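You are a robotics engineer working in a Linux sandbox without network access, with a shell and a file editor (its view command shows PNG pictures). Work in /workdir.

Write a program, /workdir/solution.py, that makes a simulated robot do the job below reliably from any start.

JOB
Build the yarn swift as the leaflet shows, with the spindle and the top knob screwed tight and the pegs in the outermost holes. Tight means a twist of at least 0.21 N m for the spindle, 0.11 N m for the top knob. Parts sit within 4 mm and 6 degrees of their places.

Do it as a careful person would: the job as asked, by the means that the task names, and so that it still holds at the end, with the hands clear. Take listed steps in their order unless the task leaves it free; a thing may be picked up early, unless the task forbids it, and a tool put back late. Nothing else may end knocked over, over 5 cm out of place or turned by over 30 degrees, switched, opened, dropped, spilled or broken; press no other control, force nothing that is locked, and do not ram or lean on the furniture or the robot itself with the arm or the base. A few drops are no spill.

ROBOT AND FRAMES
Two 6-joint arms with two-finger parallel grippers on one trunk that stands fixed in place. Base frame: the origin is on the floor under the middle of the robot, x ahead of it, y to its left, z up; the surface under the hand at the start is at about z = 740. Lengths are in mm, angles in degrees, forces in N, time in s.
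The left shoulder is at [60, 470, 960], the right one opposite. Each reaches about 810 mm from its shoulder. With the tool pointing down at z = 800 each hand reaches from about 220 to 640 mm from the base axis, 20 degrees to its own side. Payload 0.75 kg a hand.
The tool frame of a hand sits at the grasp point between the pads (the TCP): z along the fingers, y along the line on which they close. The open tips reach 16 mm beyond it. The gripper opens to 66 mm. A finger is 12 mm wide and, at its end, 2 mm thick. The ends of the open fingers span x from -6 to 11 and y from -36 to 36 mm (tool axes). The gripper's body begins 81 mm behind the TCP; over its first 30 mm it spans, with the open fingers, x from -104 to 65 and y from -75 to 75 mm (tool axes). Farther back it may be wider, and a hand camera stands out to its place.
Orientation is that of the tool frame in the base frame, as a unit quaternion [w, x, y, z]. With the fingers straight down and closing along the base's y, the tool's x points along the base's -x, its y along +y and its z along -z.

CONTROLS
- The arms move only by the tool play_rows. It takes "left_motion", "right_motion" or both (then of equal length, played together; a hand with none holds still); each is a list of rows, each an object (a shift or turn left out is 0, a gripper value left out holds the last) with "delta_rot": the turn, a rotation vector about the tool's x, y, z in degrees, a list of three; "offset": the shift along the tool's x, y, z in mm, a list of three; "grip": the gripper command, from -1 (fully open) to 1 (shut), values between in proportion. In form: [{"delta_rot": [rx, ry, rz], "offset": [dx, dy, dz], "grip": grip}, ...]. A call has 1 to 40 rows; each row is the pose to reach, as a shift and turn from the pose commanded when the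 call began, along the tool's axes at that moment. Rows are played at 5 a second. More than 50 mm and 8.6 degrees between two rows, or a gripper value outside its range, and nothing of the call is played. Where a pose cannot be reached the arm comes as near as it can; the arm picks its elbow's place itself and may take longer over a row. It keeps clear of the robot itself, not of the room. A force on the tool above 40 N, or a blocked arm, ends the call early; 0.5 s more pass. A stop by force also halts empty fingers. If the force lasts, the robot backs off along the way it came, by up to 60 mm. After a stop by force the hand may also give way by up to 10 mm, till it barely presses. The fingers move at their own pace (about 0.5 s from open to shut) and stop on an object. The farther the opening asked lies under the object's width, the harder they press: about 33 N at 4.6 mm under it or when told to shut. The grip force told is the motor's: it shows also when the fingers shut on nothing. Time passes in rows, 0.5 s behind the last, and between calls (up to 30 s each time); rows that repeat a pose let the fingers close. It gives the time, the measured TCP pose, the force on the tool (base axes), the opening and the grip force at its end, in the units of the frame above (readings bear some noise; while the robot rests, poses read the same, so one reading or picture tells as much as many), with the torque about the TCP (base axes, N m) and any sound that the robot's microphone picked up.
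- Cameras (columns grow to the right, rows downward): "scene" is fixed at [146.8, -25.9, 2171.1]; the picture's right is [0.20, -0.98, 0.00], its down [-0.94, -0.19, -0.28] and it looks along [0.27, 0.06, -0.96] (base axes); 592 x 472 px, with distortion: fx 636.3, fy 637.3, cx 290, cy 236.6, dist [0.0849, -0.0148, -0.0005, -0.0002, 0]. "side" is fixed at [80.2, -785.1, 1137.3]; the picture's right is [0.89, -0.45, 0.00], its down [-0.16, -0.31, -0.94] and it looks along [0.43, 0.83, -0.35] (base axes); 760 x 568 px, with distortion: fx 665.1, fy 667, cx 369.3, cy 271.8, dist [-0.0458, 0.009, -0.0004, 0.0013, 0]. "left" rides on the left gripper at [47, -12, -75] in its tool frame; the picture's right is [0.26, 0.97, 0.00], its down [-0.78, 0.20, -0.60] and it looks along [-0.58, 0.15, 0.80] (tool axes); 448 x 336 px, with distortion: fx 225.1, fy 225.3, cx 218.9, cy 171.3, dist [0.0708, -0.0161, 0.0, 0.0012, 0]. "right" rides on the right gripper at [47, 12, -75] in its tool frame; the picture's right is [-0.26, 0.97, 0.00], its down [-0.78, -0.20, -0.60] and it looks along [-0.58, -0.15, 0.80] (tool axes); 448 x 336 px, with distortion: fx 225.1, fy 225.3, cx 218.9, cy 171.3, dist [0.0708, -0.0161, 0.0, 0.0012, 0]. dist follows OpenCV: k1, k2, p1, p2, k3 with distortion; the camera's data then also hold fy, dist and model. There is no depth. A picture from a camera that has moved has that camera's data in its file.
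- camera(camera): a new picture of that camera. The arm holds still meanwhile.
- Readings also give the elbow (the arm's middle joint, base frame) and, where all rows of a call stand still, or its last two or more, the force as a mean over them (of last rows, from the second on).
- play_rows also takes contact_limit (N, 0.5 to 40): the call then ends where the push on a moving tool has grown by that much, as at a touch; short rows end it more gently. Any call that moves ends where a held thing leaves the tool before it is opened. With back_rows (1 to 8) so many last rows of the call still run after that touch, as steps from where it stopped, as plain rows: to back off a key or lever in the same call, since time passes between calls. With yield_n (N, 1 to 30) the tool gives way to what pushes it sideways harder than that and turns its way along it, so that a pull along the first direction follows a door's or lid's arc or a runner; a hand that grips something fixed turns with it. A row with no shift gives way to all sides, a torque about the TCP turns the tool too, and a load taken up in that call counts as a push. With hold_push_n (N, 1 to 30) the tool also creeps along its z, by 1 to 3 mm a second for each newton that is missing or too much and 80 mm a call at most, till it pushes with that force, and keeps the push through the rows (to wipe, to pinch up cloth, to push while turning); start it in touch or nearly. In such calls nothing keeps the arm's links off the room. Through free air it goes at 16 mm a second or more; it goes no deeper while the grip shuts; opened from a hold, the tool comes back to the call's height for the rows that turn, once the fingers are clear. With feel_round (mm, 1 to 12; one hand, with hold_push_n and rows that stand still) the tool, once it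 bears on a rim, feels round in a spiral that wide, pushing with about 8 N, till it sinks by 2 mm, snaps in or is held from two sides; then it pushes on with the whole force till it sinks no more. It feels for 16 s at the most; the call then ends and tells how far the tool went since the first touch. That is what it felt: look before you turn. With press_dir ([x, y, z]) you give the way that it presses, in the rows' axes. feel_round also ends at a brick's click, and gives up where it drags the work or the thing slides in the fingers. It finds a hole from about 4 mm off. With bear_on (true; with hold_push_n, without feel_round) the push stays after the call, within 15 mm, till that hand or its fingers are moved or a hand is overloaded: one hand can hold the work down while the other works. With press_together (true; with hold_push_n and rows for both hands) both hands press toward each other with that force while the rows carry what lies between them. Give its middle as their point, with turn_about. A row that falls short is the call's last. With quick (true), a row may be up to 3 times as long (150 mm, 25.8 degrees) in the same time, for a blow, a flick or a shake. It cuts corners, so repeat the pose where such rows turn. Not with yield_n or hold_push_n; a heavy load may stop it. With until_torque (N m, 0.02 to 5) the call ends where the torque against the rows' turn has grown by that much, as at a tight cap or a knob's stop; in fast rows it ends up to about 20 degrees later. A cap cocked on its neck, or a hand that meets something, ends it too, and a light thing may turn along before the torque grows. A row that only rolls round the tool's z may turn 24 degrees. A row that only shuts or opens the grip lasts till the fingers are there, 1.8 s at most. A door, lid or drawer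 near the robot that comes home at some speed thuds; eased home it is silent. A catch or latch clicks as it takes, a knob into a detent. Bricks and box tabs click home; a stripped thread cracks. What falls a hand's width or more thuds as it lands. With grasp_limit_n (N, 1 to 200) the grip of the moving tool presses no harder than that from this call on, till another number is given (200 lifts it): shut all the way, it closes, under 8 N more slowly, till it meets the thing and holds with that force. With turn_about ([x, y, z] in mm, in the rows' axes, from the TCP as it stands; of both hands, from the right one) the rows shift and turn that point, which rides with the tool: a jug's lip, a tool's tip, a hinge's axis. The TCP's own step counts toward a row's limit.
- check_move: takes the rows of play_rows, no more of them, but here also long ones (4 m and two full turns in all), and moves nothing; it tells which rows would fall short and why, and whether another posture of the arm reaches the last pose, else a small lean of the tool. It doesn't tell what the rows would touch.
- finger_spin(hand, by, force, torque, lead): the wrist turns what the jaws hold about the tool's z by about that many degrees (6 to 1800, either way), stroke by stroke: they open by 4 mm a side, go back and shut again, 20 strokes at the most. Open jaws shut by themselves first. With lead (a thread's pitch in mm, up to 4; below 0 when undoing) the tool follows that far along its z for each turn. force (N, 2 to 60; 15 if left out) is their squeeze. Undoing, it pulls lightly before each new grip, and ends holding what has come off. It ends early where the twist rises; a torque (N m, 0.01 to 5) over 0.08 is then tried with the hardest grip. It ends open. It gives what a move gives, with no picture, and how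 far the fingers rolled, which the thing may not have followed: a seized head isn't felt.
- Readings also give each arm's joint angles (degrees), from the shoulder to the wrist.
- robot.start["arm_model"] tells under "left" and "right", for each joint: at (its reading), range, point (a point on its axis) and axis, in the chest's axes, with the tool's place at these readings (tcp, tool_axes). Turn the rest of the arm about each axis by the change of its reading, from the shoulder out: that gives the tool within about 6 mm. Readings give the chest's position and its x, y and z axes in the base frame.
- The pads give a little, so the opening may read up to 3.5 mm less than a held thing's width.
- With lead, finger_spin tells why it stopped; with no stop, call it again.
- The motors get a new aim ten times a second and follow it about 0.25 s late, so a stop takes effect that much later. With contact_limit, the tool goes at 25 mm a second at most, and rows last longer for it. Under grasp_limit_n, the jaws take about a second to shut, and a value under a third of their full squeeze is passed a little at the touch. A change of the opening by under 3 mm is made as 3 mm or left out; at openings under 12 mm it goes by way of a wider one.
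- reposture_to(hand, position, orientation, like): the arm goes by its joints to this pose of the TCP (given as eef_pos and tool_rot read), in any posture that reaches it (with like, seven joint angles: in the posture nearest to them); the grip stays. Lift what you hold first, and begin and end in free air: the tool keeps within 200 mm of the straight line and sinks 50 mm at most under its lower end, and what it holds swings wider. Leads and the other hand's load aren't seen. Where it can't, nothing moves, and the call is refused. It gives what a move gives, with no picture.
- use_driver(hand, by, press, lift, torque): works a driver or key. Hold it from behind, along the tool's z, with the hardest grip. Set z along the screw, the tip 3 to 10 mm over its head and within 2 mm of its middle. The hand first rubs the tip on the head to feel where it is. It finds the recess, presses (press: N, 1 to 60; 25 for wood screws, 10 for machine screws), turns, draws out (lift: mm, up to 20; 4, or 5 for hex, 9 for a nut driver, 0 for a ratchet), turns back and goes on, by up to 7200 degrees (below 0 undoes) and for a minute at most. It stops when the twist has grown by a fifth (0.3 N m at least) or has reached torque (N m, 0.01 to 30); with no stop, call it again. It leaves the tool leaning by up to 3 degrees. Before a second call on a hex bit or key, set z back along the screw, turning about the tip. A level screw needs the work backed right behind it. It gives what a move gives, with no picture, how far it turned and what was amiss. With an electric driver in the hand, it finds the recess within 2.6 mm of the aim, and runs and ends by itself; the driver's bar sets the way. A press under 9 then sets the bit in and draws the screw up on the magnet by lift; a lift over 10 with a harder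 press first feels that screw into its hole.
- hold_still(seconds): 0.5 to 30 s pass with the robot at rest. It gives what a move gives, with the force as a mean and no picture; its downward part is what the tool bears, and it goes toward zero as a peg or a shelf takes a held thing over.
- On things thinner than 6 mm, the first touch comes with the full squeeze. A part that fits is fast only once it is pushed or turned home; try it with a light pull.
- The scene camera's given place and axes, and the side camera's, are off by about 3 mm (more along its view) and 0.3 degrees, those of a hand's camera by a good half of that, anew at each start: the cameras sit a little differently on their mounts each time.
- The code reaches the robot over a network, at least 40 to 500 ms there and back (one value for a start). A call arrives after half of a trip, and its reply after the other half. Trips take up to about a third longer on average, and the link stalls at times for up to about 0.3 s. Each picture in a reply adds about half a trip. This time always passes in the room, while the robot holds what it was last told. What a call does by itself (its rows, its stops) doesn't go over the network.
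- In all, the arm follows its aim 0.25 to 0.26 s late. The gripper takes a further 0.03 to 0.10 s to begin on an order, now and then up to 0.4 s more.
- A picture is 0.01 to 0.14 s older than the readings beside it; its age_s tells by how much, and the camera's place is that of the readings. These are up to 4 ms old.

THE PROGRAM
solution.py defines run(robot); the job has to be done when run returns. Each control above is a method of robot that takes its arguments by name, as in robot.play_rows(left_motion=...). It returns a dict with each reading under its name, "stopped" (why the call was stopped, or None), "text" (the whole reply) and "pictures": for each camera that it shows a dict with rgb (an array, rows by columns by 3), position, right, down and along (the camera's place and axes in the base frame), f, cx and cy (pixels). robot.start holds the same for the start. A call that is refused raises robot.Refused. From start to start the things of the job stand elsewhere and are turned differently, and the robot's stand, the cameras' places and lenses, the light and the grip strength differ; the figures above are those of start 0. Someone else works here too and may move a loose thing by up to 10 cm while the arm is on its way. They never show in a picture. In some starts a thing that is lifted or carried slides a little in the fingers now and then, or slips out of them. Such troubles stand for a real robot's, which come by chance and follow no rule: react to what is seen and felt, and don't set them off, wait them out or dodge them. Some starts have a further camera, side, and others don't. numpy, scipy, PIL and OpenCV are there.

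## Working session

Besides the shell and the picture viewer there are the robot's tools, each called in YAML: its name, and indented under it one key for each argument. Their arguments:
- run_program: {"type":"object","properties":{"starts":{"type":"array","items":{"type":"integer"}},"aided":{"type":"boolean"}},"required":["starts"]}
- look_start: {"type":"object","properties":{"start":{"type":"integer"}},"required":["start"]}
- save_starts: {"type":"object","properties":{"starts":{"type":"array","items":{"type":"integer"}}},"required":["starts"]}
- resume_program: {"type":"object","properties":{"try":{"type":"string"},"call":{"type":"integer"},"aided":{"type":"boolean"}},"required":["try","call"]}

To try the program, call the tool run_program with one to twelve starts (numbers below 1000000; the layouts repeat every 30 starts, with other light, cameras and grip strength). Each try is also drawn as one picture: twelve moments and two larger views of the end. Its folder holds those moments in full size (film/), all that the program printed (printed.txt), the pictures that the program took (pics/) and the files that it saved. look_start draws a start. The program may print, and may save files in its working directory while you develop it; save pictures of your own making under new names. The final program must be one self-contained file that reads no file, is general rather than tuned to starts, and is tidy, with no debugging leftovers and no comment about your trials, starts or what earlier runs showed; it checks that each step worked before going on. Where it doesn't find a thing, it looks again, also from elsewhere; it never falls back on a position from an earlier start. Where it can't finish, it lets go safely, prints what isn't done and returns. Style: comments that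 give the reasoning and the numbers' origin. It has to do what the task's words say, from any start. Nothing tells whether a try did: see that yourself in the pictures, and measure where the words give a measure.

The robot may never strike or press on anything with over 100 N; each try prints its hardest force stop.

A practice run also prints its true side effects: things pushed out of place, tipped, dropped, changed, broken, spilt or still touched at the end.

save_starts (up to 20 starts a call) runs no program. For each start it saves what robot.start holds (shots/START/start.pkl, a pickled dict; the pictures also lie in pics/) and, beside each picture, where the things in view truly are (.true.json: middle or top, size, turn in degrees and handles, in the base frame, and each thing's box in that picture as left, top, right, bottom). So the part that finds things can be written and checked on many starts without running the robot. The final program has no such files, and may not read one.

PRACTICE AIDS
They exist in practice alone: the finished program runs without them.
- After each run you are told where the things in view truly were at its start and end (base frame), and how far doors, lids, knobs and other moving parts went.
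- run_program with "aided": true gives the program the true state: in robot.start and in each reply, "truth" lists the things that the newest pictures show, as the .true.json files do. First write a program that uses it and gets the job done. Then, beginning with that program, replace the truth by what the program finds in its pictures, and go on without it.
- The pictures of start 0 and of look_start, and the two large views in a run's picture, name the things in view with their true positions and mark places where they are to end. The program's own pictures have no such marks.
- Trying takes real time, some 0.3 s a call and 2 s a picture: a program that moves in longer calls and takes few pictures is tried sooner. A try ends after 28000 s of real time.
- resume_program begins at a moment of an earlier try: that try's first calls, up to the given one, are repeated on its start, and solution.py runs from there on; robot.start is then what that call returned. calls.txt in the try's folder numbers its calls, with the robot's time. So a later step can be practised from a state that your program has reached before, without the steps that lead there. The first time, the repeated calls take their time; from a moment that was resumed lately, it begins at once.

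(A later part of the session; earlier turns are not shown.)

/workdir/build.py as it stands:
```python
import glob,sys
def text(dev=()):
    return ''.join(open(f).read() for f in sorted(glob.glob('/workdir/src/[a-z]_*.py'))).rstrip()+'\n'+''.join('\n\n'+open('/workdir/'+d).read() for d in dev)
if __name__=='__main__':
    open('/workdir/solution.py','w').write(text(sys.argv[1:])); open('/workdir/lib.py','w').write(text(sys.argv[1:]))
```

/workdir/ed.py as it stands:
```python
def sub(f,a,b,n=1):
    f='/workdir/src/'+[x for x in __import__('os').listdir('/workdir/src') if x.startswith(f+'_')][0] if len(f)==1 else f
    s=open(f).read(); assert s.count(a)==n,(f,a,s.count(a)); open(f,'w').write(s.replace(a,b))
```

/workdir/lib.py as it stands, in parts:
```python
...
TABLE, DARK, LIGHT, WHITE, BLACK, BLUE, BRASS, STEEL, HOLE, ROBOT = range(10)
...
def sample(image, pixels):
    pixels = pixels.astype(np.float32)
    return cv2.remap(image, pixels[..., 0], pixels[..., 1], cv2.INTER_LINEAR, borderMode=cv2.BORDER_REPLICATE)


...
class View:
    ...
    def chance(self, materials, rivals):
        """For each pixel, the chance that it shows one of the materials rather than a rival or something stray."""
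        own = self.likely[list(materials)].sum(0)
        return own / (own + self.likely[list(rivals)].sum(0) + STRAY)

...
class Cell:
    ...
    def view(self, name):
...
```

```bash
cd /workdir && cat src/h_hands.py
```

```text
# ---------------------------------------------------------------- taking up and setting down

# By how many degrees a part may pivot in the jaws from one picture to the next, where that is less than
# for a bar: a small one has no lever, and a peg hangs from its head.
PIVOT = {"washer": 0, "spacer": 0, "knob": 0, "peg": 0.5}


class Hands(Table):
    """Taking parts up and setting them down."""
    reserved = []                          # the floor that the swift needs

    def spots(self, thing, near, besides):
        """Free resting poses for a part, the roomiest of those near a place first, and no two much alike."""
        floor = Floor(self, self.standing([thing]) + self.reserved + list(besides))
        places = np.array([(x, y, TABLE_Z) for x in np.arange(self.low[0], self.high[0], 15)
                           for y in np.arange(self.low[1], self.high[1], 15)])
        rest, period = ATTITUDES[thing.kind][0]
        yaws = np.arange(0, period, 15 if thing.kind in BARS else 30)
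        room = np.array([floor.room(places, footprint(thing.items(spin(yaw) @ rest))) for yaw in yaws])
        cost = (1 - np.minimum(room, 45) / 45) ** 2 + np.linalg.norm((places - near)[:, :2], axis=1) / 400
        cost[room < 15] = np.inf
        while cost.min() < np.inf:
            k, i = np.unravel_index(cost.argmin(), cost.shape)
            yield cost[k, i], pose(places[i]) @ spin(yaws[k]) @ rest
            cost[k, np.linalg.norm(places - places[i], axis=1) < 50] = np.inf

    def relay(self, start, goal, limit=np.inf, besides=()):
        """The best stance on the table by way of which a part gets to its goal, if it costs under `limit`."""
        best, near = (limit, None), (start.at[:3, 3] + goal.at[:3, 3]) / 2
        for n, (cost, at) in enumerate(self.spots(start.thing, near, besides)):
            if cost >= best[0] or n > (60 if best[1] or limit < np.inf else 400):
                break
            stance = Stance(self, start.thing, at, besides=besides)
            cost += goal.link(stance, best[0] - cost)[0]
            if cost < best[0]:
                best = min(best, (cost + start.link(stance, best[0] - cost)[0], stance), key=first)
        return best[1]

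    def sight(self, arm, thing, least=0.4):
        """Measure a resting part from where the hand is; at `least` that share of its outline has to show."""
        guesses = []
        if thing.parent:
            thing.root.doubt([2, 2, 0, 0, 0, 1])
            if thing.kind == "peg":
                guesses = self.leanings(thing)
                for way in np.eye(6)[3:5] if thing.touched else ():
                    thing.loosen(2 * way, apply(thing.state, UP * 11))
        else:
            thing.lay(thing.pose, 5)
            # From far, a peg's ends look alike, and of the spindle little shows but its grip.
            turns = {"peg": [180], "spindle": [180, *range(12, 360, 12)]}.get(thing.kind, [])
            middle = apply(thing.pose, [0, 0, 29.6]) if thing.kind == "spindle" else thing.centre
            guesses = [{thing: nudge(thing.pose, np.r_[0, 0, 0, UP * turn], middle)} for turn in turns]
        view, before = self.view(arm.side), thing.centre
        if self.explain(view, [[thing]], guesses, 16, 0.75) >= least:
            LOG("sight", thing.kind, thing.centre - before)
            return
        if thing.parent is self.part["peg block"] and thing.parent.support < 0.5:
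            self.lose(thing.parent)
        elif not thing.seated:
            self.lose(thing)
            if self.find_near(view, thing, 25):        # it may have rolled or toppled
                return
            thing.missed_at.append(before)
        raise Trouble("the %s is not as it was" % thing.kind)

    def tell_apart(self):
        """From far the spacer and the knob are both black discs: see which of them fits one in a close picture."""
        spacer, knob = self.part["spacer"], self.part["knob"]
        stance = min((Stance(self, thing, thing.pose) for thing in (spacer, knob)), key=Stance.ease)
        key = stance.link(stance)[1]
        if not key:
            raise Trouble("no hand reaches the spacer or the knob")
        self.park(self.other(key[0]))
        self.travel(key[0], backed(stance.hold(key)[1] @ stance.grip(key).tool, 50), FULL_OPENING)
        view, saved = self.view(key[0].side), self.belief.save()
        far = (knob if stance.thing is spacer else spacer).pose
        # The spacer's smooth rim and its bore are the stricter test: on the knob, under half of them fit.
        for here, there in ((spacer, knob), (knob, spacer)):
            here.lay(stance.at, 5)
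            there.lay(far, 5)
            if self.explain(view, [[here]], search=16) > 0.62:
                return
            self.belief.restore(saved)
        self.tried[stance.thing, key[0], id(stance.grip(key))] += 3
        raise Trouble("the spacer and the knob are not told apart")

    def set_jaws(self, arm, opening):
        self.expect_free(self.call("play_rows", **{arm.side + "_motion": [{"grip": grip_for(opening)}]}))

    def between_jaws(self, arm):
        """Whether the opening fits the grip: the pads give by up to 3.5 mm, and a bar held aslant is wider."""
        return -4.5 < arm.opening - arm.grip.width < (7 if arm.grip.rough else 2)

    def shut_on(self, arm, thing, grip):
        arm.grip = grip
        self.set_jaws(arm, 0)
        LOG("shut", thing.kind, arm.opening, grip.width)
        if not self.between_jaws(arm):
            raise Trouble("the %s is not between the jaws" % thing.kind)

    def clasp(self, arm, thing, grip):
        """Shut the jaws on a part, which centres it and, unless it jams aslant, squares it with the pads."""
        self.shut_on(arm, thing, grip)
        held = inverse(arm.pose) @ thing.pose
        if not grip.rough or arm.opening < grip.width + 1:
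            across = held[:3, 1] if thing.kind in BARS else unit(np.cross(held[:3, 2], np.cross([0, 1, 0], held[:3, 2])))
            held = nudge(held, np.r_[0, 0, 0, np.degrees(np.cross(across, [0, np.sign(across[1]), 0]))], BITE)
            held[1, 3] = 0
        arm.origin = thing.parent, thing.state
        arm.tool.attach(arm, arm.pose, np.zeros(6))
        thing.attach(arm.tool, arm.pose @ held, np.array([0.5, 0.5, 0.5, 1, 0.5, 1]) * (1 + 3 * grip.rough))
        arm.held, thing.seated = thing, False
        arm.lag_cov[1:3, 0, 0] += 0.3 ** 2
        # One picture tells no depth; but while the part still rests, its height is known and the rest follows.
        _, along, pivot = self.slips(arm)
        thing.loosen(1.5 * along, BITE)
        thing.loosen(pivot * min(1, PIVOT.get(thing.kind, 1)), BITE)
        self.explain(self.view(arm.side), [[thing]])
        LOG("clasp", apply(thing.state, thing.mid) - apply(held, thing.mid), rotvec(thing.state[:3, :3] @ held[:3, :3].T))

    def slips(self, arm):
        """The motions that the pads leave a held part, in the tool's axes: down, across that, and pivoting."""
        x, _, z = unit(-arm.pose[2, :3] * [1, 0, 1])
        return np.array([[x, 0, z, 0, 0, 0], [z, 0, -x, 0, 0, 0], [0, 0, 0, 0, 1, 0]])

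    def check_load(self, arm, *groups, guesses=(), search=0):
        """Measure the held part and what it is to meet. Its weight may slide it down and pivot a long one."""
        thing = arm.held
        if not self.between_jaws(arm):
            raise Trouble("the %s has left the jaws" % thing.kind)
        down, along, pivot = self.slips(arm)
        thing.doubt([0.2] * 6)
        thing.loosen(2 * down, BITE)
        thing.loosen(pivot * PIVOT.get(thing.kind, 1.5), BITE)
        slides = [5 * down, 10 * down, -5 * down] + [angle * pivot for angle in (7, -7, 14, -14, 22, -22)]
        slides += [mm * along for mm in (5, -5, 10, -10)]
        slides = [{thing: nudge(thing.state, slide, BITE)} for slide in slides]
        before = thing.state
        if not self.explain(self.view(arm.side), [*groups, [thing]], [*guesses, *slides], search):
            raise Trouble("the %s or its place is not seen as expected" % thing.kind)
        LOG("in hand", apply(thing.state, thing.mid) - apply(before, thing.mid), rotvec(thing.state[:3, :3] @ before[:3, :3].T))

    def as_planned(self, thing, planned):
        """A part's pose as it is now known, turned like the one that a move was planned for."""
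        at = matched(thing, thing.pose, planned)
        if apart(at, planned)[0] > 25 or apart(at, planned)[1] > 15:
            raise Trouble("the %s lies otherwise than was planned for" % thing.kind)
        return at

    def reach_for(self, arm, thing, turned, grip):
        """Bring the open jaws round a part, looking twice on the way in."""
        def aim():
            return self.as_planned(thing, turned) @ grip.tool

        self.tried[thing, arm, id(grip)] += not thing.seated
        self.park(self.other(arm))
        self.travel(arm, backed(aim(), 60), grip.opening)
        self.sight(arm, thing, 0.55)           # what was mistaken from far may still fit by half
        self.glide(arm, backed(aim(), 25))
        self.sight(arm, thing)
        thing.touched = True
        self.glide(arm, aim(), 8, 1.0)

    def pick(self, stance, key):
        arm, thing, turned = key[0], stance.thing, stance.hold(key)[1]
        self.reach_for(arm, thing, turned, stance.grip(key))
        thing.state = thing.state @ inverse(thing.pose) @ self.as_planned(thing, turned)
        self.clasp(arm, thing, stance.grip(key))
        self.glide(arm, raised(arm.pose, stance.rise), 10)
        self.check_load(arm)

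    def carry(self, arm, T, height):
        """The tool's pose that has the held part `height` above T."""
        return raised(T, height) @ inverse(arm.held.state)

    def miss(self, arm, T):
        return (arm.pose @ arm.held.state)[:3, 3] - T[:3, 3]

    def release(self, arm, parent, T, sigma):
        thing = arm.held
        self.set_jaws(arm, arm.opening + 9)
        arm.held = None
        thing.attach(parent, T, sigma)
        self.withdraw(arm, backed(arm.pose, 45))

    def set_down(self, arm, goal, look=True):
        thing = arm.held
        self.travel(arm, self.carry(arm, goal, 40))
        if look:
            with contextlib.suppress(Trouble):     # seen or not, it is safest on the table
                self.check_load(arm)
        self.glide(arm, self.carry(arm, goal, 6), 10, 1.5)
        self.glide(arm, self.carry(arm, goal, -2.5), 3, free=False)
        LOG("down", self.miss(arm, goal))
        self.release(arm, None, goal, [2, 2, 0.05, 0.02, 0.02, 1.5])
        self.sight(arm, thing)

    def turned_to_suit(self, arm, at, held):
        """The like of `at` to which the hand most easily brings its part, if that lies in it at `held`; or None."""
        stance = Stance(self, arm.held, at)
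        tools = [(T @ inverse(held), T) for T in stance.copies]
        cost, T = min(((stance.slant(tool) + stance.strain(arm, tool, arm.opening + 9), T) for tool, T in tools), key=first)
        return T if cost < np.inf else None

    def put_back(self, arm):
        """Set the held part down on the table: where it came from or, if the hand no longer reaches there, elsewhere."""
        thing, (parent, state) = arm.held, arm.origin
        spots = [at for _, at in itertools.islice(self.spots(thing, arm.place, ()), 100)]
        on_end = [pose([*apply(at, thing.mid)[:2], TABLE_Z]) for at in spots if thing.kind == "peg"]
        # A part that has pivoted too far is set down as it was gripped: the table pivots it back.
        for held, at in itertools.product((thing.state, inverse(arm.grip.tool)), [state] * (not parent) + spots + on_end):
            goal = self.turned_to_suit(arm, at, held)
            if goal is not None:
                thing.state = held
                return self.set_down(arm, goal, False)
        raise Trouble("there is nowhere to put the %s down" % thing.kind)

    def resting_stance(self, thing):
        """A part where it is. One that is on the swift has to be lifted off the spindle."""
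        on_swift = thing.parent and thing.root is self.base
        return Stance(self, thing, thing.pose, max(40, on_swift and TABLE_Z + ROD_TOP + 15 - thing.place[2] or 0))

    def shift(self, start, stance):
        key = start.link(stance)[1]
        LOG("shift", start.thing.kind, key[0].side, lean(start.hold(key)[1] @ start.grip(key).tool), start.grip(key)[1:], stance.at[:3, 3])
        self.pick(start, key)
        self.set_down(key[0], stance.hold(key)[1])

    def drag_plan(self, bar):
        """The best way to slide a bar sideways to where it can be gripped: the hand, its pose on the bar, the bar's end."""
        here, top, options = Stance(self, bar, bar.pose), bar.solids[2].corners[:, 2].max(), []
        for distance in (20, -20, 30, -30, 45, -45):
            there = Stance(self, bar, bar.pose @ pose([0, distance, 0]))
            room = min(Bodies(bar.items(between(bar.pose, there.at, share))).gap(here.obstacles, 20) for share in (0.5, 1, 1.1))
            price = there.ease() + 1 - room / 20 if room > 5 else np.inf
            for arm, yaw, pitch in itertools.product(self.arms, (90, -90), LEANS[:5]) if price < np.inf else ():
                # The tips' lowest edge goes on the middle hole, whose rim it hooks.
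                tool = tool_pose([0, 0, top], yaw, pitch) @ pose([-PAD_X - TIP_HALF * np.sign(pitch), 0, -TIP_Z])
                cost = sum(here.slant(T @ tool) + here.strain(arm, T @ tool, 0) for T in (bar.pose, there.at))
                options.append((price + cost, arm, tool, distance))
        cost, *plan = min(options, key=first, default=(np.inf,))
        return plan if cost < np.inf else None

    def free_bar(self, bar):
        """If the jaws can't straddle a bar, as along the deck's edge, draw it out with the shut fingertips on its top."""
        plan = bar.kind in BARS and not bar.parent and self.resting_stance(bar).ease() == np.inf and self.drag_plan(bar)
        if plan:
            arm, tool, distance = plan
            LOG("drag", bar.kind, arm.side, lean(tool), distance)
            self.park(self.other(arm))
            self.set_jaws(arm, 0)
            planned = bar.pose
            self.travel(arm, raised(planned @ tool, 40))
            self.sight(arm, bar)
            at = self.as_planned(bar, planned)
            self.glide(arm, raised(at @ tool, 3), 10, 1.5)
            self.glide(arm, at @ tool, 2, free=False)
            self.press(arm, 7)
            start, end = arm.place, at @ pose([0, distance, 0]) @ tool
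            self.expect_free(self.follow(arm, [arm.pressing(q, 7) for q in self.line(arm, end, 4)], free=False))
            LOG("dragged", arm.place - start)
            bar.lay(pose((arm.place - start) * [1, 1, 0]) @ bar.pose, 5)
            self.press(arm, 0)
            self.withdraw(arm, raised(arm.pose, 40))
            self.sight(arm, bar)

    def loose(self):
        return [t for t in self.known() if not t.parent and not t.seated and t.kind in BITES]

    def make_room(self, thing, goal):
        """Move one or two loose parts off a spot by way of which another can get to its goal; false if there is none."""
        others = sorted((t for t in self.loose() if t is not thing), key=lambda t: t.reach)
        for gone in itertools.chain(itertools.combinations(others, 1), itertools.combinations(others, 2)):
            for other in gone:
                other.known = False
            spot = self.relay(self.resting_stance(thing), goal)
            for other in gone:
                other.known = True
            starts = [self.resting_stance(other) for other in gone if spot]
            asides = [self.relay(start, start, besides=thing.items(spot.at)) for start in starts]
            if asides and all(asides):
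                self.shift(starts[0], asides[0])
                return True
        return False

    def fetch(self, goal):
        """Get a part into a hand, in a grip that suits its goal; returns the arm and the goal as it is then turned."""
        thing = goal.thing
        for _ in range(6):
            start = self.resting_stance(thing)
            cost, key = start.link(goal)
            stance = self.relay(start, goal, cost - 1.5) if start.effort(goal) < cost else None
            LOG("fetch", thing.kind, cost, key and (key[0].side, lean(start.hold(key)[1] @ start.grip(key).tool), start.grip(key)[1:]))
            if stance:
                self.shift(start, stance)
            elif key:
                self.pick(start, key)
                return key[0], goal.hold(key)[1]
            elif not self.make_room(thing, goal):
                break
        raise Trouble("no hand can take the %s to its place" % thing.kind)
```

```bash
cd /workdir && export OMP_NUM_THREADS=1 OPENBLAS_NUM_THREADS=1 && cp -r src src_ctx8 && python3 - <<'E'
from ed import sub
sub('b','''            chance[k] = sample(view.chance({material} | shades, rivals), pixels[k])
''','''            image = view.chance({material} | shades, rivals)
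            if material == BRASS:          # its true colour counts for more, to tell it from a pale or dark ground
                image = 0.55 * image + 0.45 * view.chance({BRASS}, {*rivals, *shades})
            chance[k] = sample(image, pixels[k])
''')
E
python3 build.py dev_log.py && time python3 t23.py '03*/*spindle*.pkl' '03*/*knob*.pkl'
```

```text
check  base bar  n 48 med 0.92  low:  
check  dark arm  n 25 med 0.89  low:  
check  knob      n 53 med 0.97  low:  
check  spindle   n 82 med 0.87  low: 0.46@9:149 
clasp  knob      n 14 med 0.88  low:  
clasp  spindle   n 18 med 0.71  low: 0.51@5:158 0.52@56:107 0.53@32:187 0.56@30:151 
feel   spindle   n  1 med 0.72  low:  
sight  knob      n 56 med 0.92  low: 0.00@40:28 0.07@0:458 0.40@0:462 0.40@0:469 0.40@0:476 
sight  spindle   n 77 med 0.78  low: 0.05@0:107 0.39@52:110 0.40@52:138 0.41@52:124 0.41@52:117 
tell   knob      n 14 med 0.88  low: 0.00@30:24 0.61@13:24 
watch  base bar  n183 med 0.91  low: 0.16@32:293 14:181B 0:181B 0:248B 0:162B 14:117B 14:159B 14:151B
watch  dark arm  n100 med 0.89  low: 0.05@40:556B 0.08@14:433B 0.08@9:570B 0.10@7:485B 0.11@39:587B 
watch  knob      n100 med 0.98  low: 0.44@7:485 
watch  spindle   n183 med 0.82  low: 0.54@13:175 0.58@40:161 0.61@30:167 
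failed 0:458 0:462 0:469 0:476 0:107 30:24 40:28 52:110
real	0m48.684s
user	1m34.813s
sys	0m0.555s
```

```bash
cd /workdir && export OMP_NUM_THREADS=1 OPENBLAS_NUM_THREADS=1 && cat t35.py && cat src/f_survey.py
```

```text
"""sight() on the snapshots of sights."""
import replay,lib,numpy as np,sys,glob,os,time
from multiprocessing import Pool
lib.SHOW=lambda *a:None
def one(f):
    logs=[]; lib.LOG=lambda *a: logs.append(a)
    job,view,groups,guesses,a,k=replay.snap(f)
    for t in job.things: t.touched=getattr(t,'touched',False)
    t=groups[0][0]; job.view=lambda n:view; before=t.pose; t0=time.time()
    try: job.sight(job.left,t,0.55); r='ok'
    except lib.Trouble: r='LOST' if not t.known else 'refound'
    ex=[l[1][0] for l in logs if l[0]=='explain']
    top=sorted(ex,key=lambda e:-(e[1]-.3*e[2]))[:2]
    return '%s %s %s turn %.0f shift %.0f first %s top %s %.0fs'%(f.split('/')[1],os.path.basename(f)[:4],r,lib.wrap(lib.heading(t.pose[:,2])-lib.heading(before[:,2])),lib.norm(t.place-before[:3,3]),ex[0][1:3],[e[1:3] for e in top] if len(ex)>1 else '',time.time()-t0)
if __name__=='__main__':
    with Pool(2) as p: print('\n'.join(x for x in p.map(one,sorted(sum((glob.glob('snaps/'+p) for p in sys.argv[1:]),[]))) if 'top [' in x))
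# ---------------------------------------------------------------- finding the parts

def resting(kind, turn):
    """A shape turned by a rotation vector and set down with its middle over the origin."""
    corners = np.vstack([solid.corners for solid in SHAPES[kind]]) @ rot(turn).T
    return pose(-(corners.min(0) + corners.max(0) * [1, 1, 0]) / [2, 2, 1], rot(turn))


# How each kind may rest, the usual way first, and after how many degrees of yaw it looks the same again.
ATTITUDES = {kind: [(STILL, 180)] for kind in BARS + ("peg block",)}
ATTITUDES.update({"spindle block": [(STILL, 90)], "washer": [(STILL, 1)],
                  "knob": [(STILL, 1), (resting("knob", [0, 90, 0]), 360), (resting("knob", [0, 180, 0]), 1)],
                  "spacer": [(STILL, 1), (resting("spacer", [0, 90, 0]), 180)],
                  "spindle": [(resting("spindle", [0, 90, 0]), 360)], "peg": [(resting("peg", [0, 88, 0]), 360)]})
PEG_PLAY = [0.4, 0.4, 0.1, 0.5, 0.5, 0]        # how well a peg's place in its hole is known
# Views from a hand high over the table: the arm's swing toward the middle, the distance out, the hand's
# turn and its lean. They differ enough to tell the arm's errors apart.
OUTLOOKS = ((35, 300, 0, 0), (50, 380, 55, 0), (60, 450, -65, 0), (40, 470, 130, 10),
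            (20, 350, 45, -15), (65, 340, -20, 15), (45, 400, 0, -20))


def support(things):
    """The share of some things' outlines that the last fit found; a few points alone prove nothing."""
    return sum(thing.seen for thing in things) / max(8, sum(thing.expected for thing in things))


class Table(Cell):
    """The cell with its parts, and the ways to find them."""

    def __init__(self, robot):
        super().__init__(robot)
        # Large things come first: what is found hides its place from the later searches.
        kinds = ("peg block", "spindle block", "light arm", "dark arm", "foot bar", "base bar",
                 "spindle", "washer", "washer", "spacer", "knob", "peg", "peg", "peg", "peg")
        self.things = [Thing(self.belief, kind) for kind in kinds]
        self.part = {thing.kind: thing for thing in self.things}
        self.washers, self.pegs = ([t for t in self.things if t.kind == kind] for kind in ("washer", "peg"))
        self.base, self.dark = self.part["base bar"], self.part["dark arm"]
        self.low = self.high = None

    def family(self, thing):
        """A thing and all that is set on it."""
        return [thing] + [kin for t in self.things if t.parent is thing for kin in self.family(t)]

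    def hidden(self, view, but=()):
        return self.screens(view) + [item for thing in self.known() if thing not in but for item in thing.items()]

    def measure_table(self, view):
        """The extent of the green top, as far as the picture shows it."""
        plan = Plan(view, (100, -1000), (1200, 1000), self.screens(view), 5)
        green, seen = plan.layer(is_green(view.colour) * view.chance([TABLE], [WHITE, BLACK]), 0)
        # Its edges run along the base's axes: a row or column of the plan is on it if a sixth of it is green.
        rows, columns = (np.nonzero(green.sum(axis) > seen.sum(axis) / 6 + 3)[0] for axis in (1, 0))
        if not len(rows) or not len(columns):
            raise Trouble("the table is not seen")
        self.low, self.high = plan.cells[rows[0], columns[0]], plan.cells[rows[-1], columns[-1]]

    def find_leaflets(self, view):
        """A leaflet is a large white patch; the long side of it that faces the robot is its lower edge."""
        self.leaflets = []
        plan = Plan(view, self.low, self.high, self.hidden(view), 3)
        for patch in plan.patches(view.chance([WHITE, LIGHT], [TABLE]), 110 ** 2, 5):
            corners = cv2.approxPolyDP(cv2.convexHull(patch), 8, True)[:, 0].astype(float)
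            sides = [sorted(side, key=lambda p: p[1]) for side in zip(corners, np.roll(corners, 1, 0))]
            sides = [(a, b) for a, b in sides if b[1] - a[1] > max(60, 2 * abs(b[0] - a[0]))]
            if sides:
                a, b = min(sides, key=lambda side: side[0][0] + side[1][0] - 0.5 * norm(side[1] - side[0]))
                wedge = Solid([(x, y, z) for x, z in LEAFLET for y in (-12, norm(b - a) + 12)], WHITE, False)
                self.leaflets.append((wedge, pose([*a, TABLE_Z]) @ spin(heading(b - a) - 90)))

    def find_clutter(self, view):
        """Whatever else is on the table. One picture tells no height: anything but a small ring counts as tall."""
        plan, self.clutter = Plan(view, self.low + 8, self.high - 8, self.hidden(view), 3), []
        for patch in plan.patches(view.chance([DARK, LIGHT, WHITE, BRASS, BLUE], [TABLE, BLACK]), 22 ** 2):
            size = cv2.minAreaRect(patch)[1]
            if min(size) > 15:
                height = 190 if max(size) > 52 else 20
                corners = [(x, y, TABLE_Z + z) for x, y in cv2.boxPoints(cv2.minAreaRect(patch)) for z in (0, height)]
                self.clutter.append((Solid(corners, TABLE, False), STILL))

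    def suppose(self, thing, T):
        """Take a thing, with all that is set on it, to rest at T within 10 mm. The pegs come in their block."""
        thing.lay(T, 10)
        if thing.kind == "peg block":
            for peg, x in zip(self.pegs, BLOCK_PEGS):
                if peg.parent is thing:
                    peg.attach(thing, T @ pose([x, 0, 8]), PEG_PLAY)
        for kin in self.family(thing):
            kin.known = True

    def find(self, view, thing, attitudes, low=-np.inf, high=np.inf):
        """Search a picture for a thing, by its colour and then its edges, wherever no known thing is."""
        low, high = np.maximum(low, self.low), np.minimum(high, self.high)
        screens = self.hidden(view, self.family(thing))
        plan = Plan(view, low, high, screens, 4.0 if thing.reach > 90 else 2.0)
        best, saved, notes = (0.22, None), self.belief.save(), []
        # A fixed camera shows a thing in so few pixels that chance edges fit nearly half of its outline, and
        # an unusual attitude often as well as the true one. What has misled once is less readily believed.
        far = view.camera in self.cameras.values()
        for rest, period in attitudes:
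            # From above, an upright knob's head hides its boss.
            for score, T in plan.search(thing.solids[thing.kind == "knob" and rest is STILL:], rest, period, 3):
                if score > best[0]:
                    self.suppose(thing, T)
                    self.belief.fit(view, self.family(thing), screens, (6, 4, 3, 3))
                    misled = sum(norm(thing.centre - place) < 25 for place in thing.missed_at)
                    odds = 0.6 ** (rest is not attitudes[0][0]) * 0.5 ** misled if far else 1
                    if thing.support > 0.4 + 0.1 * far and not thing.blank:
                        best = max(best, (odds * score * thing.support, self.belief.save()), key=first)
                    notes.append((round(float(score), 2), round(float(thing.support), 2), thing.place[:2].round()))  # DEV
                    self.belief.restore(saved)
        LOG("find", thing.kind, bool(best[1]), notes)
        if best[1]:
            self.belief.restore(best[1])
        return thing.known

    def shown(self, view):
        """The known things of which a picture may show something."""
        camera = inverse(view.camera.pose)
        corner = math.atan(norm(view.size / 2 / view.focal)) + 0.1

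        def in_view(thing):
            mid = apply(camera, thing.centre)
            return norm(mid) < thing.reach or math.acos(mid[2] / norm(mid)) < corner + math.asin(thing.reach / norm(mid))

        return [thing for thing in self.known() if in_view(thing)]

    def explain(self, view, groups, guesses=(), search=0, enough=0.6):
        """Fit a picture so that it shows each group of things; returns the least support, or 0 with nothing changed.

        The fit starts from the belief and then from each guess (frames and their states) till it shows
        `enough` of every group's outline. With `search`, the first group may be so many pixels off.
        """
        screens, saved, best = self.screens(view), self.belief.save(), (-np.inf, 0, None)
        for guess in [{}, *guesses]:
            for frame, state in guess.items():
                frame.state = state
            things = list(dict.fromkeys(self.shown(view) + sum(groups, [])))
            self.belief.fit(view, things, screens, (7, 5, 3, 3), groups[0], search)
            least = min(map(support, groups))
            # A lone bar's long edges fit anywhere along it.
            if any(len(group) == 1 and group[0].blank for group in groups):
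                least = 0
            LOG("explain", [(g[0].kind, round(sum(t.seen for t in g)), round(sum(t.expected for t in g)), "blank" * int(g[0].blank)) for g in groups])
            # A guess has to do clearly better than the belief.
            evidence = sum(thing.seen - 0.3 * thing.expected for group in groups for thing in group) - 5 * bool(guess)
            best = max(best, (evidence, least * (least > 0.4), self.belief.save()), key=first)
            self.belief.restore(saved)
            if best[1] >= enough:
                break
        self.belief.restore(best[2] if best[1] else saved)
        SHOW(view, things, screens)
        return best[1]

    def outlooks(self, arm):
        """Pictures of the table from a hand, one after another."""
        inward = -np.sign(arm.shoulder[1])
        self.park(self.other(arm))
        for swing, out, turn, lean in OUTLOOKS:
            place = arm.shoulder + bearing(inward * swing) * out + UP * 50
            self.travel(arm, tool_pose(place, inward * (swing + turn), lean), FULL_OPENING)
            yield self.view(arm.side)

    def calibrate(self, arm):
        """Learn an arm's errors from its camera's pictures of the things that the scene camera has placed."""
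        good = 0
        for view in self.outlooks(arm):
            things, screens, saved = self.shown(view), self.screens(view), self.belief.save()
            # Six degrees of error are 24 px, and a roll moves the picture's corners as much again.
            for roll in (0, -4, 4) if good == 0 else (0,):
                arm.state[5] += roll
                self.belief.fit(view, things, screens, (14, 10, 7, 5, 3, 3), things, 36 if good < 2 else 16)
                LOG("calibrate", arm.side, roll, round(sum(t.seen for t in things)), round(sum(t.expected for t in things)), arm.state[:9])
                if sum(thing.seen for thing in things) > 40 and support(things) > 0.55:
                    good += 1
                    break
                self.belief.restore(saved)
            SHOW(view, things, screens)
            if good == 4:
                break
        if good < 2:
            raise Trouble("the %s hand's camera does not show the parts as expected" % arm.side)

    def overview(self):
        for arm in self.arms:
            self.park(arm)
        return self.view("scene")

    def survey(self):
        view = self.overview()
        self.measure_table(view)
        for peg in self.pegs:
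            peg.parent = self.part["peg block"]
        for thing in self.things:
            if thing.kind == "spindle":
                self.find_leaflets(view)       # before the small parts, which its figures could pass for
            if not thing.known and not thing.parent:
                self.find(view, thing, ATTITUDES[thing.kind][:1])
        self.find_clutter(view)
        SHOW(view, self.known(), self.screens(view))
        for arm in (self.right, self.left):
            self.calibrate(arm)

    def lose(self, thing):
        """A thing is not where it was thought to be."""
        thing.attach(None, thing.pose, np.zeros(6))
        thing.seated = thing.seated and len(self.family(thing)) > 1
        thing.tight = False
        for kin in self.family(thing):
            kin.known = False

    def upper_cross(self):
        """The bars that show best where the swift's axis is, the lower of them first."""
        return [t for t in self.family(self.dark if self.dark.seated else self.base) if t.kind in BARS]

    def turned(self, frame, most, step):
        """Guesses in which a frame is turned about its own axis, the smallest turns first."""
        return [{frame: frame.state @ spin(sign * a)} for a in range(step, most + 1, step) for sign in (1, -1)]

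    def leanings(self, peg):
        """Guesses in which a peg leans by the 5 degrees that the play in the block's holes allows."""
        middle = apply(peg.state, UP * 11)
        upright = pose(middle - UP * 11) @ spin(heading(peg.state[:, 0]))
        return [{peg: nudge(upright, np.r_[0, 0, 0, 5 * bearing(angle)], middle)} for angle in range(0, 360, 45)]

    def free_holes(self):
        """The poses that a peg would have in the empty holes of the block."""
        block = self.part["peg block"]
        return [block.pose @ pose([x, 0, 8]) for x in BLOCK_PEGS
                if block.known and all(abs(peg.state[0, 3] - x) > 10 for peg in self.pegs if peg.parent is block)]

    def find_in_block(self, view, peg):
        for hole in self.free_holes():
            peg.attach(self.part["peg block"], hole, PEG_PLAY)
            peg.known = True
            if self.explain(view, [[peg]], self.leanings(peg)) > 0.6:
                return True
            self.lose(peg)
        return False

    def find_swift(self, view):
        """Follow the swift, which may have been pushed by up to 100 mm (50 px) and whose arms turn freely."""
        cross = self.upper_cross()
        self.base.doubt([60, 60, 0, 0, 0, 5])
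        cross[0].doubt([0, 0, 0, 0, 0, 5])
        if not self.explain(view, [cross], self.turned(cross[0], 90, 6), 54):
            raise Trouble("the swift is not seen")
        if cross[0] is not self.base:
            feet = [self.base, self.part["foot bar"]]
            self.explain(view, [feet, cross], [{self.base: self.base.state @ spin(a), self.dark: spin(-a) @ self.dark.state}
                                               for a in sorted(range(-42, 43, 6), key=abs)])

    def find_near(self, view, thing, distance):
        place, span = thing.centre[:2], thing.reach + distance
        on_table = (place + span > self.low + 20).all() and (place - span < self.high - 20).all()
        return on_table and self.find(view, thing, ATTITUDES[thing.kind], place - span, place + span)

    def refind(self, view, thing):
        """Search near where a thing last was, then everywhere."""
        return (thing.kind == "peg" and self.find_in_block(view, thing)
                or self.find_near(view, thing, 130) or self.find(view, thing, ATTITUDES[thing.kind]))

    def review(self):
        """Check everything against a picture from above, and find again what has been moved or dropped."""
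        view = self.overview()
        saved, built = self.belief.save(), self.part["foot bar"].seated
        places = {thing: thing.centre for thing in self.known() if not thing.parent}
        for thing in places:
            thing.doubt([3, 3, 0, 0, 0, 1])
        self.belief.fit(view, self.known(), self.screens(view), (5, 3, 3))
        SHOW(view, self.known(), self.screens(view))
        LOG("review", [(t.kind, round(t.seen), round(t.expected)) for t in self.known() if t.support < 0.6])
        doubtful = [t for t in self.known() if t.expected > 4 and (t.support < 0.5 or t.blank)]
        nudged = {t: t.state for t, place in places.items() if norm(t.centre - place) > 3 and t not in doubtful}
        LOG("nudged", [(t.kind, t.centre - places[t]) for t in nudged], "blank", [t.kind for t in doubtful if t.blank])
        self.belief.restore(saved)             # the same picture again and again would only feign certainty
        for thing, state in nudged.items():
            thing.state = state
            thing.doubt([2, 2, 0, 0, 0, 1])
        for thing in doubtful:
            if not thing.parent and not (thing is self.base and built):
                self.lose(thing)
        if built and set(doubtful) & set(self.upper_cross()):
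            self.find_swift(view)
        for thing in self.things:
            if not thing.known and not thing.parent:
                self.refind(view, thing)
        self.find_clutter(view)

    def seek(self, thing):
        """Look from elsewhere for a thing that the scene camera does not show."""
        sides = (self.view(name) for name in self.cameras if name != "scene")
        for view in itertools.chain(sides, *map(self.outlooks, self.arms)):
            self.belief.fit(view, self.shown(view), self.screens(view), (7, 5, 3, 3))
            if self.refind(view, thing):
                return
        raise Trouble("the %s is nowhere to be seen" % thing.kind)
```

```bash
cd /workdir && export OMP_NUM_THREADS=1 OPENBLAS_NUM_THREADS=1 && time python3 t35.py '03*/*sight_spindle*.pkl' '03*/*sight_knob*.pkl'
```

```text
031_start13 0076 ok turn -0 shift 1 first (47, 63) top [(49, 65), (47, 63)] 4s
031_start19 0098 ok turn -1 shift 1 first (68, 91) top [(68, 91), (60, 90)] 3s
031_start7 0117 ok turn -0 shift 1 first (57, 83) top [(57, 83), (48, 65)] 3s
032_start0 0107 ok turn -0 shift 21 first (3, 59) top [(7, 64), (5, 59)] 3s
032_start0 0135 ok turn -0 shift 1 first (50, 72) top [(50, 72), (36, 54)] 4s
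032_start0 0137 ok turn -0 shift 1 first (46, 75) top [(46, 75), (38, 59)] 4s
032_start0 0144 ok turn -179 shift 59 first (49, 67) top [(72, 88), (49, 67)] 0s
032_start0 0151 ok turn 1 shift 1 first (55, 73) top [(55, 73), (43, 59)] 4s
032_start0 0153 ok turn 0 shift 1 first (58, 85) top [(58, 85), (42, 63)] 4s
032_start13 0078 ok turn 0 shift 1 first (49, 66) top [(50, 67), (49, 66)] 4s
032_start5 0153 ok turn 0 shift 0 first (65, 87) top [(65, 87), (53, 71)] 5s
032_start9 0110 ok turn -1 shift 1 first (48, 74) top [(48, 74), (29, 51)] 5s
032_start9 0124 ok turn -0 shift 4 first (46, 72) top [(46, 72), (33, 54)] 5s
032_start9 0131 ok turn -0 shift 12 first (43, 73) top [(43, 73), (31, 55)] 5s
032_start9 0133 ok turn 1 shift 3 first (58, 86) top [(58, 86), (36, 63)] 5s
033_start30 0148 ok turn 0 shift 1 first (64, 88) top [(64, 88), (52, 69)] 4s
033_start32 0179 ok turn -1 shift 1 first (53, 71) top [(53, 71), (39, 52)] 3s
033_start32 0181 ok turn 0 shift 1 first (49, 77) top [(49, 77), (43, 61)] 3s
033_start41 0123 ok turn 0 shift 1 first (69, 92) top [(69, 92), (46, 64)] 5s
033_start52 0096 ok turn -2 shift 3 first (38, 69) top [(37, 53), (37, 53)] 3s
033_start52 0098 ok turn -1 shift 2 first (48, 86) top [(48, 86), (40, 62)] 2s
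033_start52 0110 ok turn 91 shift 41 first (23, 59) top [(42, 73), (39, 73)] 2s
033_start52 0117 ok turn 90 shift 42 first (25, 61) top [(36, 65), (35, 67)] 2s
033_start52 0124 LOST turn -89 shift 41 first (24, 59) top [(39, 71), (39, 72)] 2s
033_start52 0131 LOST turn 94 shift 43 first (25, 61) top [(39, 76), (37, 71)] 2s
033_start52 0138 LOST turn 93 shift 41 first (24, 60) top [(39, 75), (38, 72)] 2s
033_start52 0145 LOST turn 88 shift 39 first (26, 60) top [(36, 66), (35, 67)] 2s
033_start52 0152 LOST turn 93 shift 42 first (24, 58) top [(39, 73), (36, 73)] 2s
033_start52 0159 LOST turn 91 shift 41 first (26, 60) top [(40, 76), (39, 73)] 2s
033_start52 0166 ok turn 89 shift 40 first (26, 61) top [(42, 77), (40, 73)] 2s
033_start56 0104 ok turn -0 shift 1 first (60, 84) top [(60, 84), (43, 60)] 2s
real	1m5.943s
user	1m56.237s
sys	0m0.284s
```

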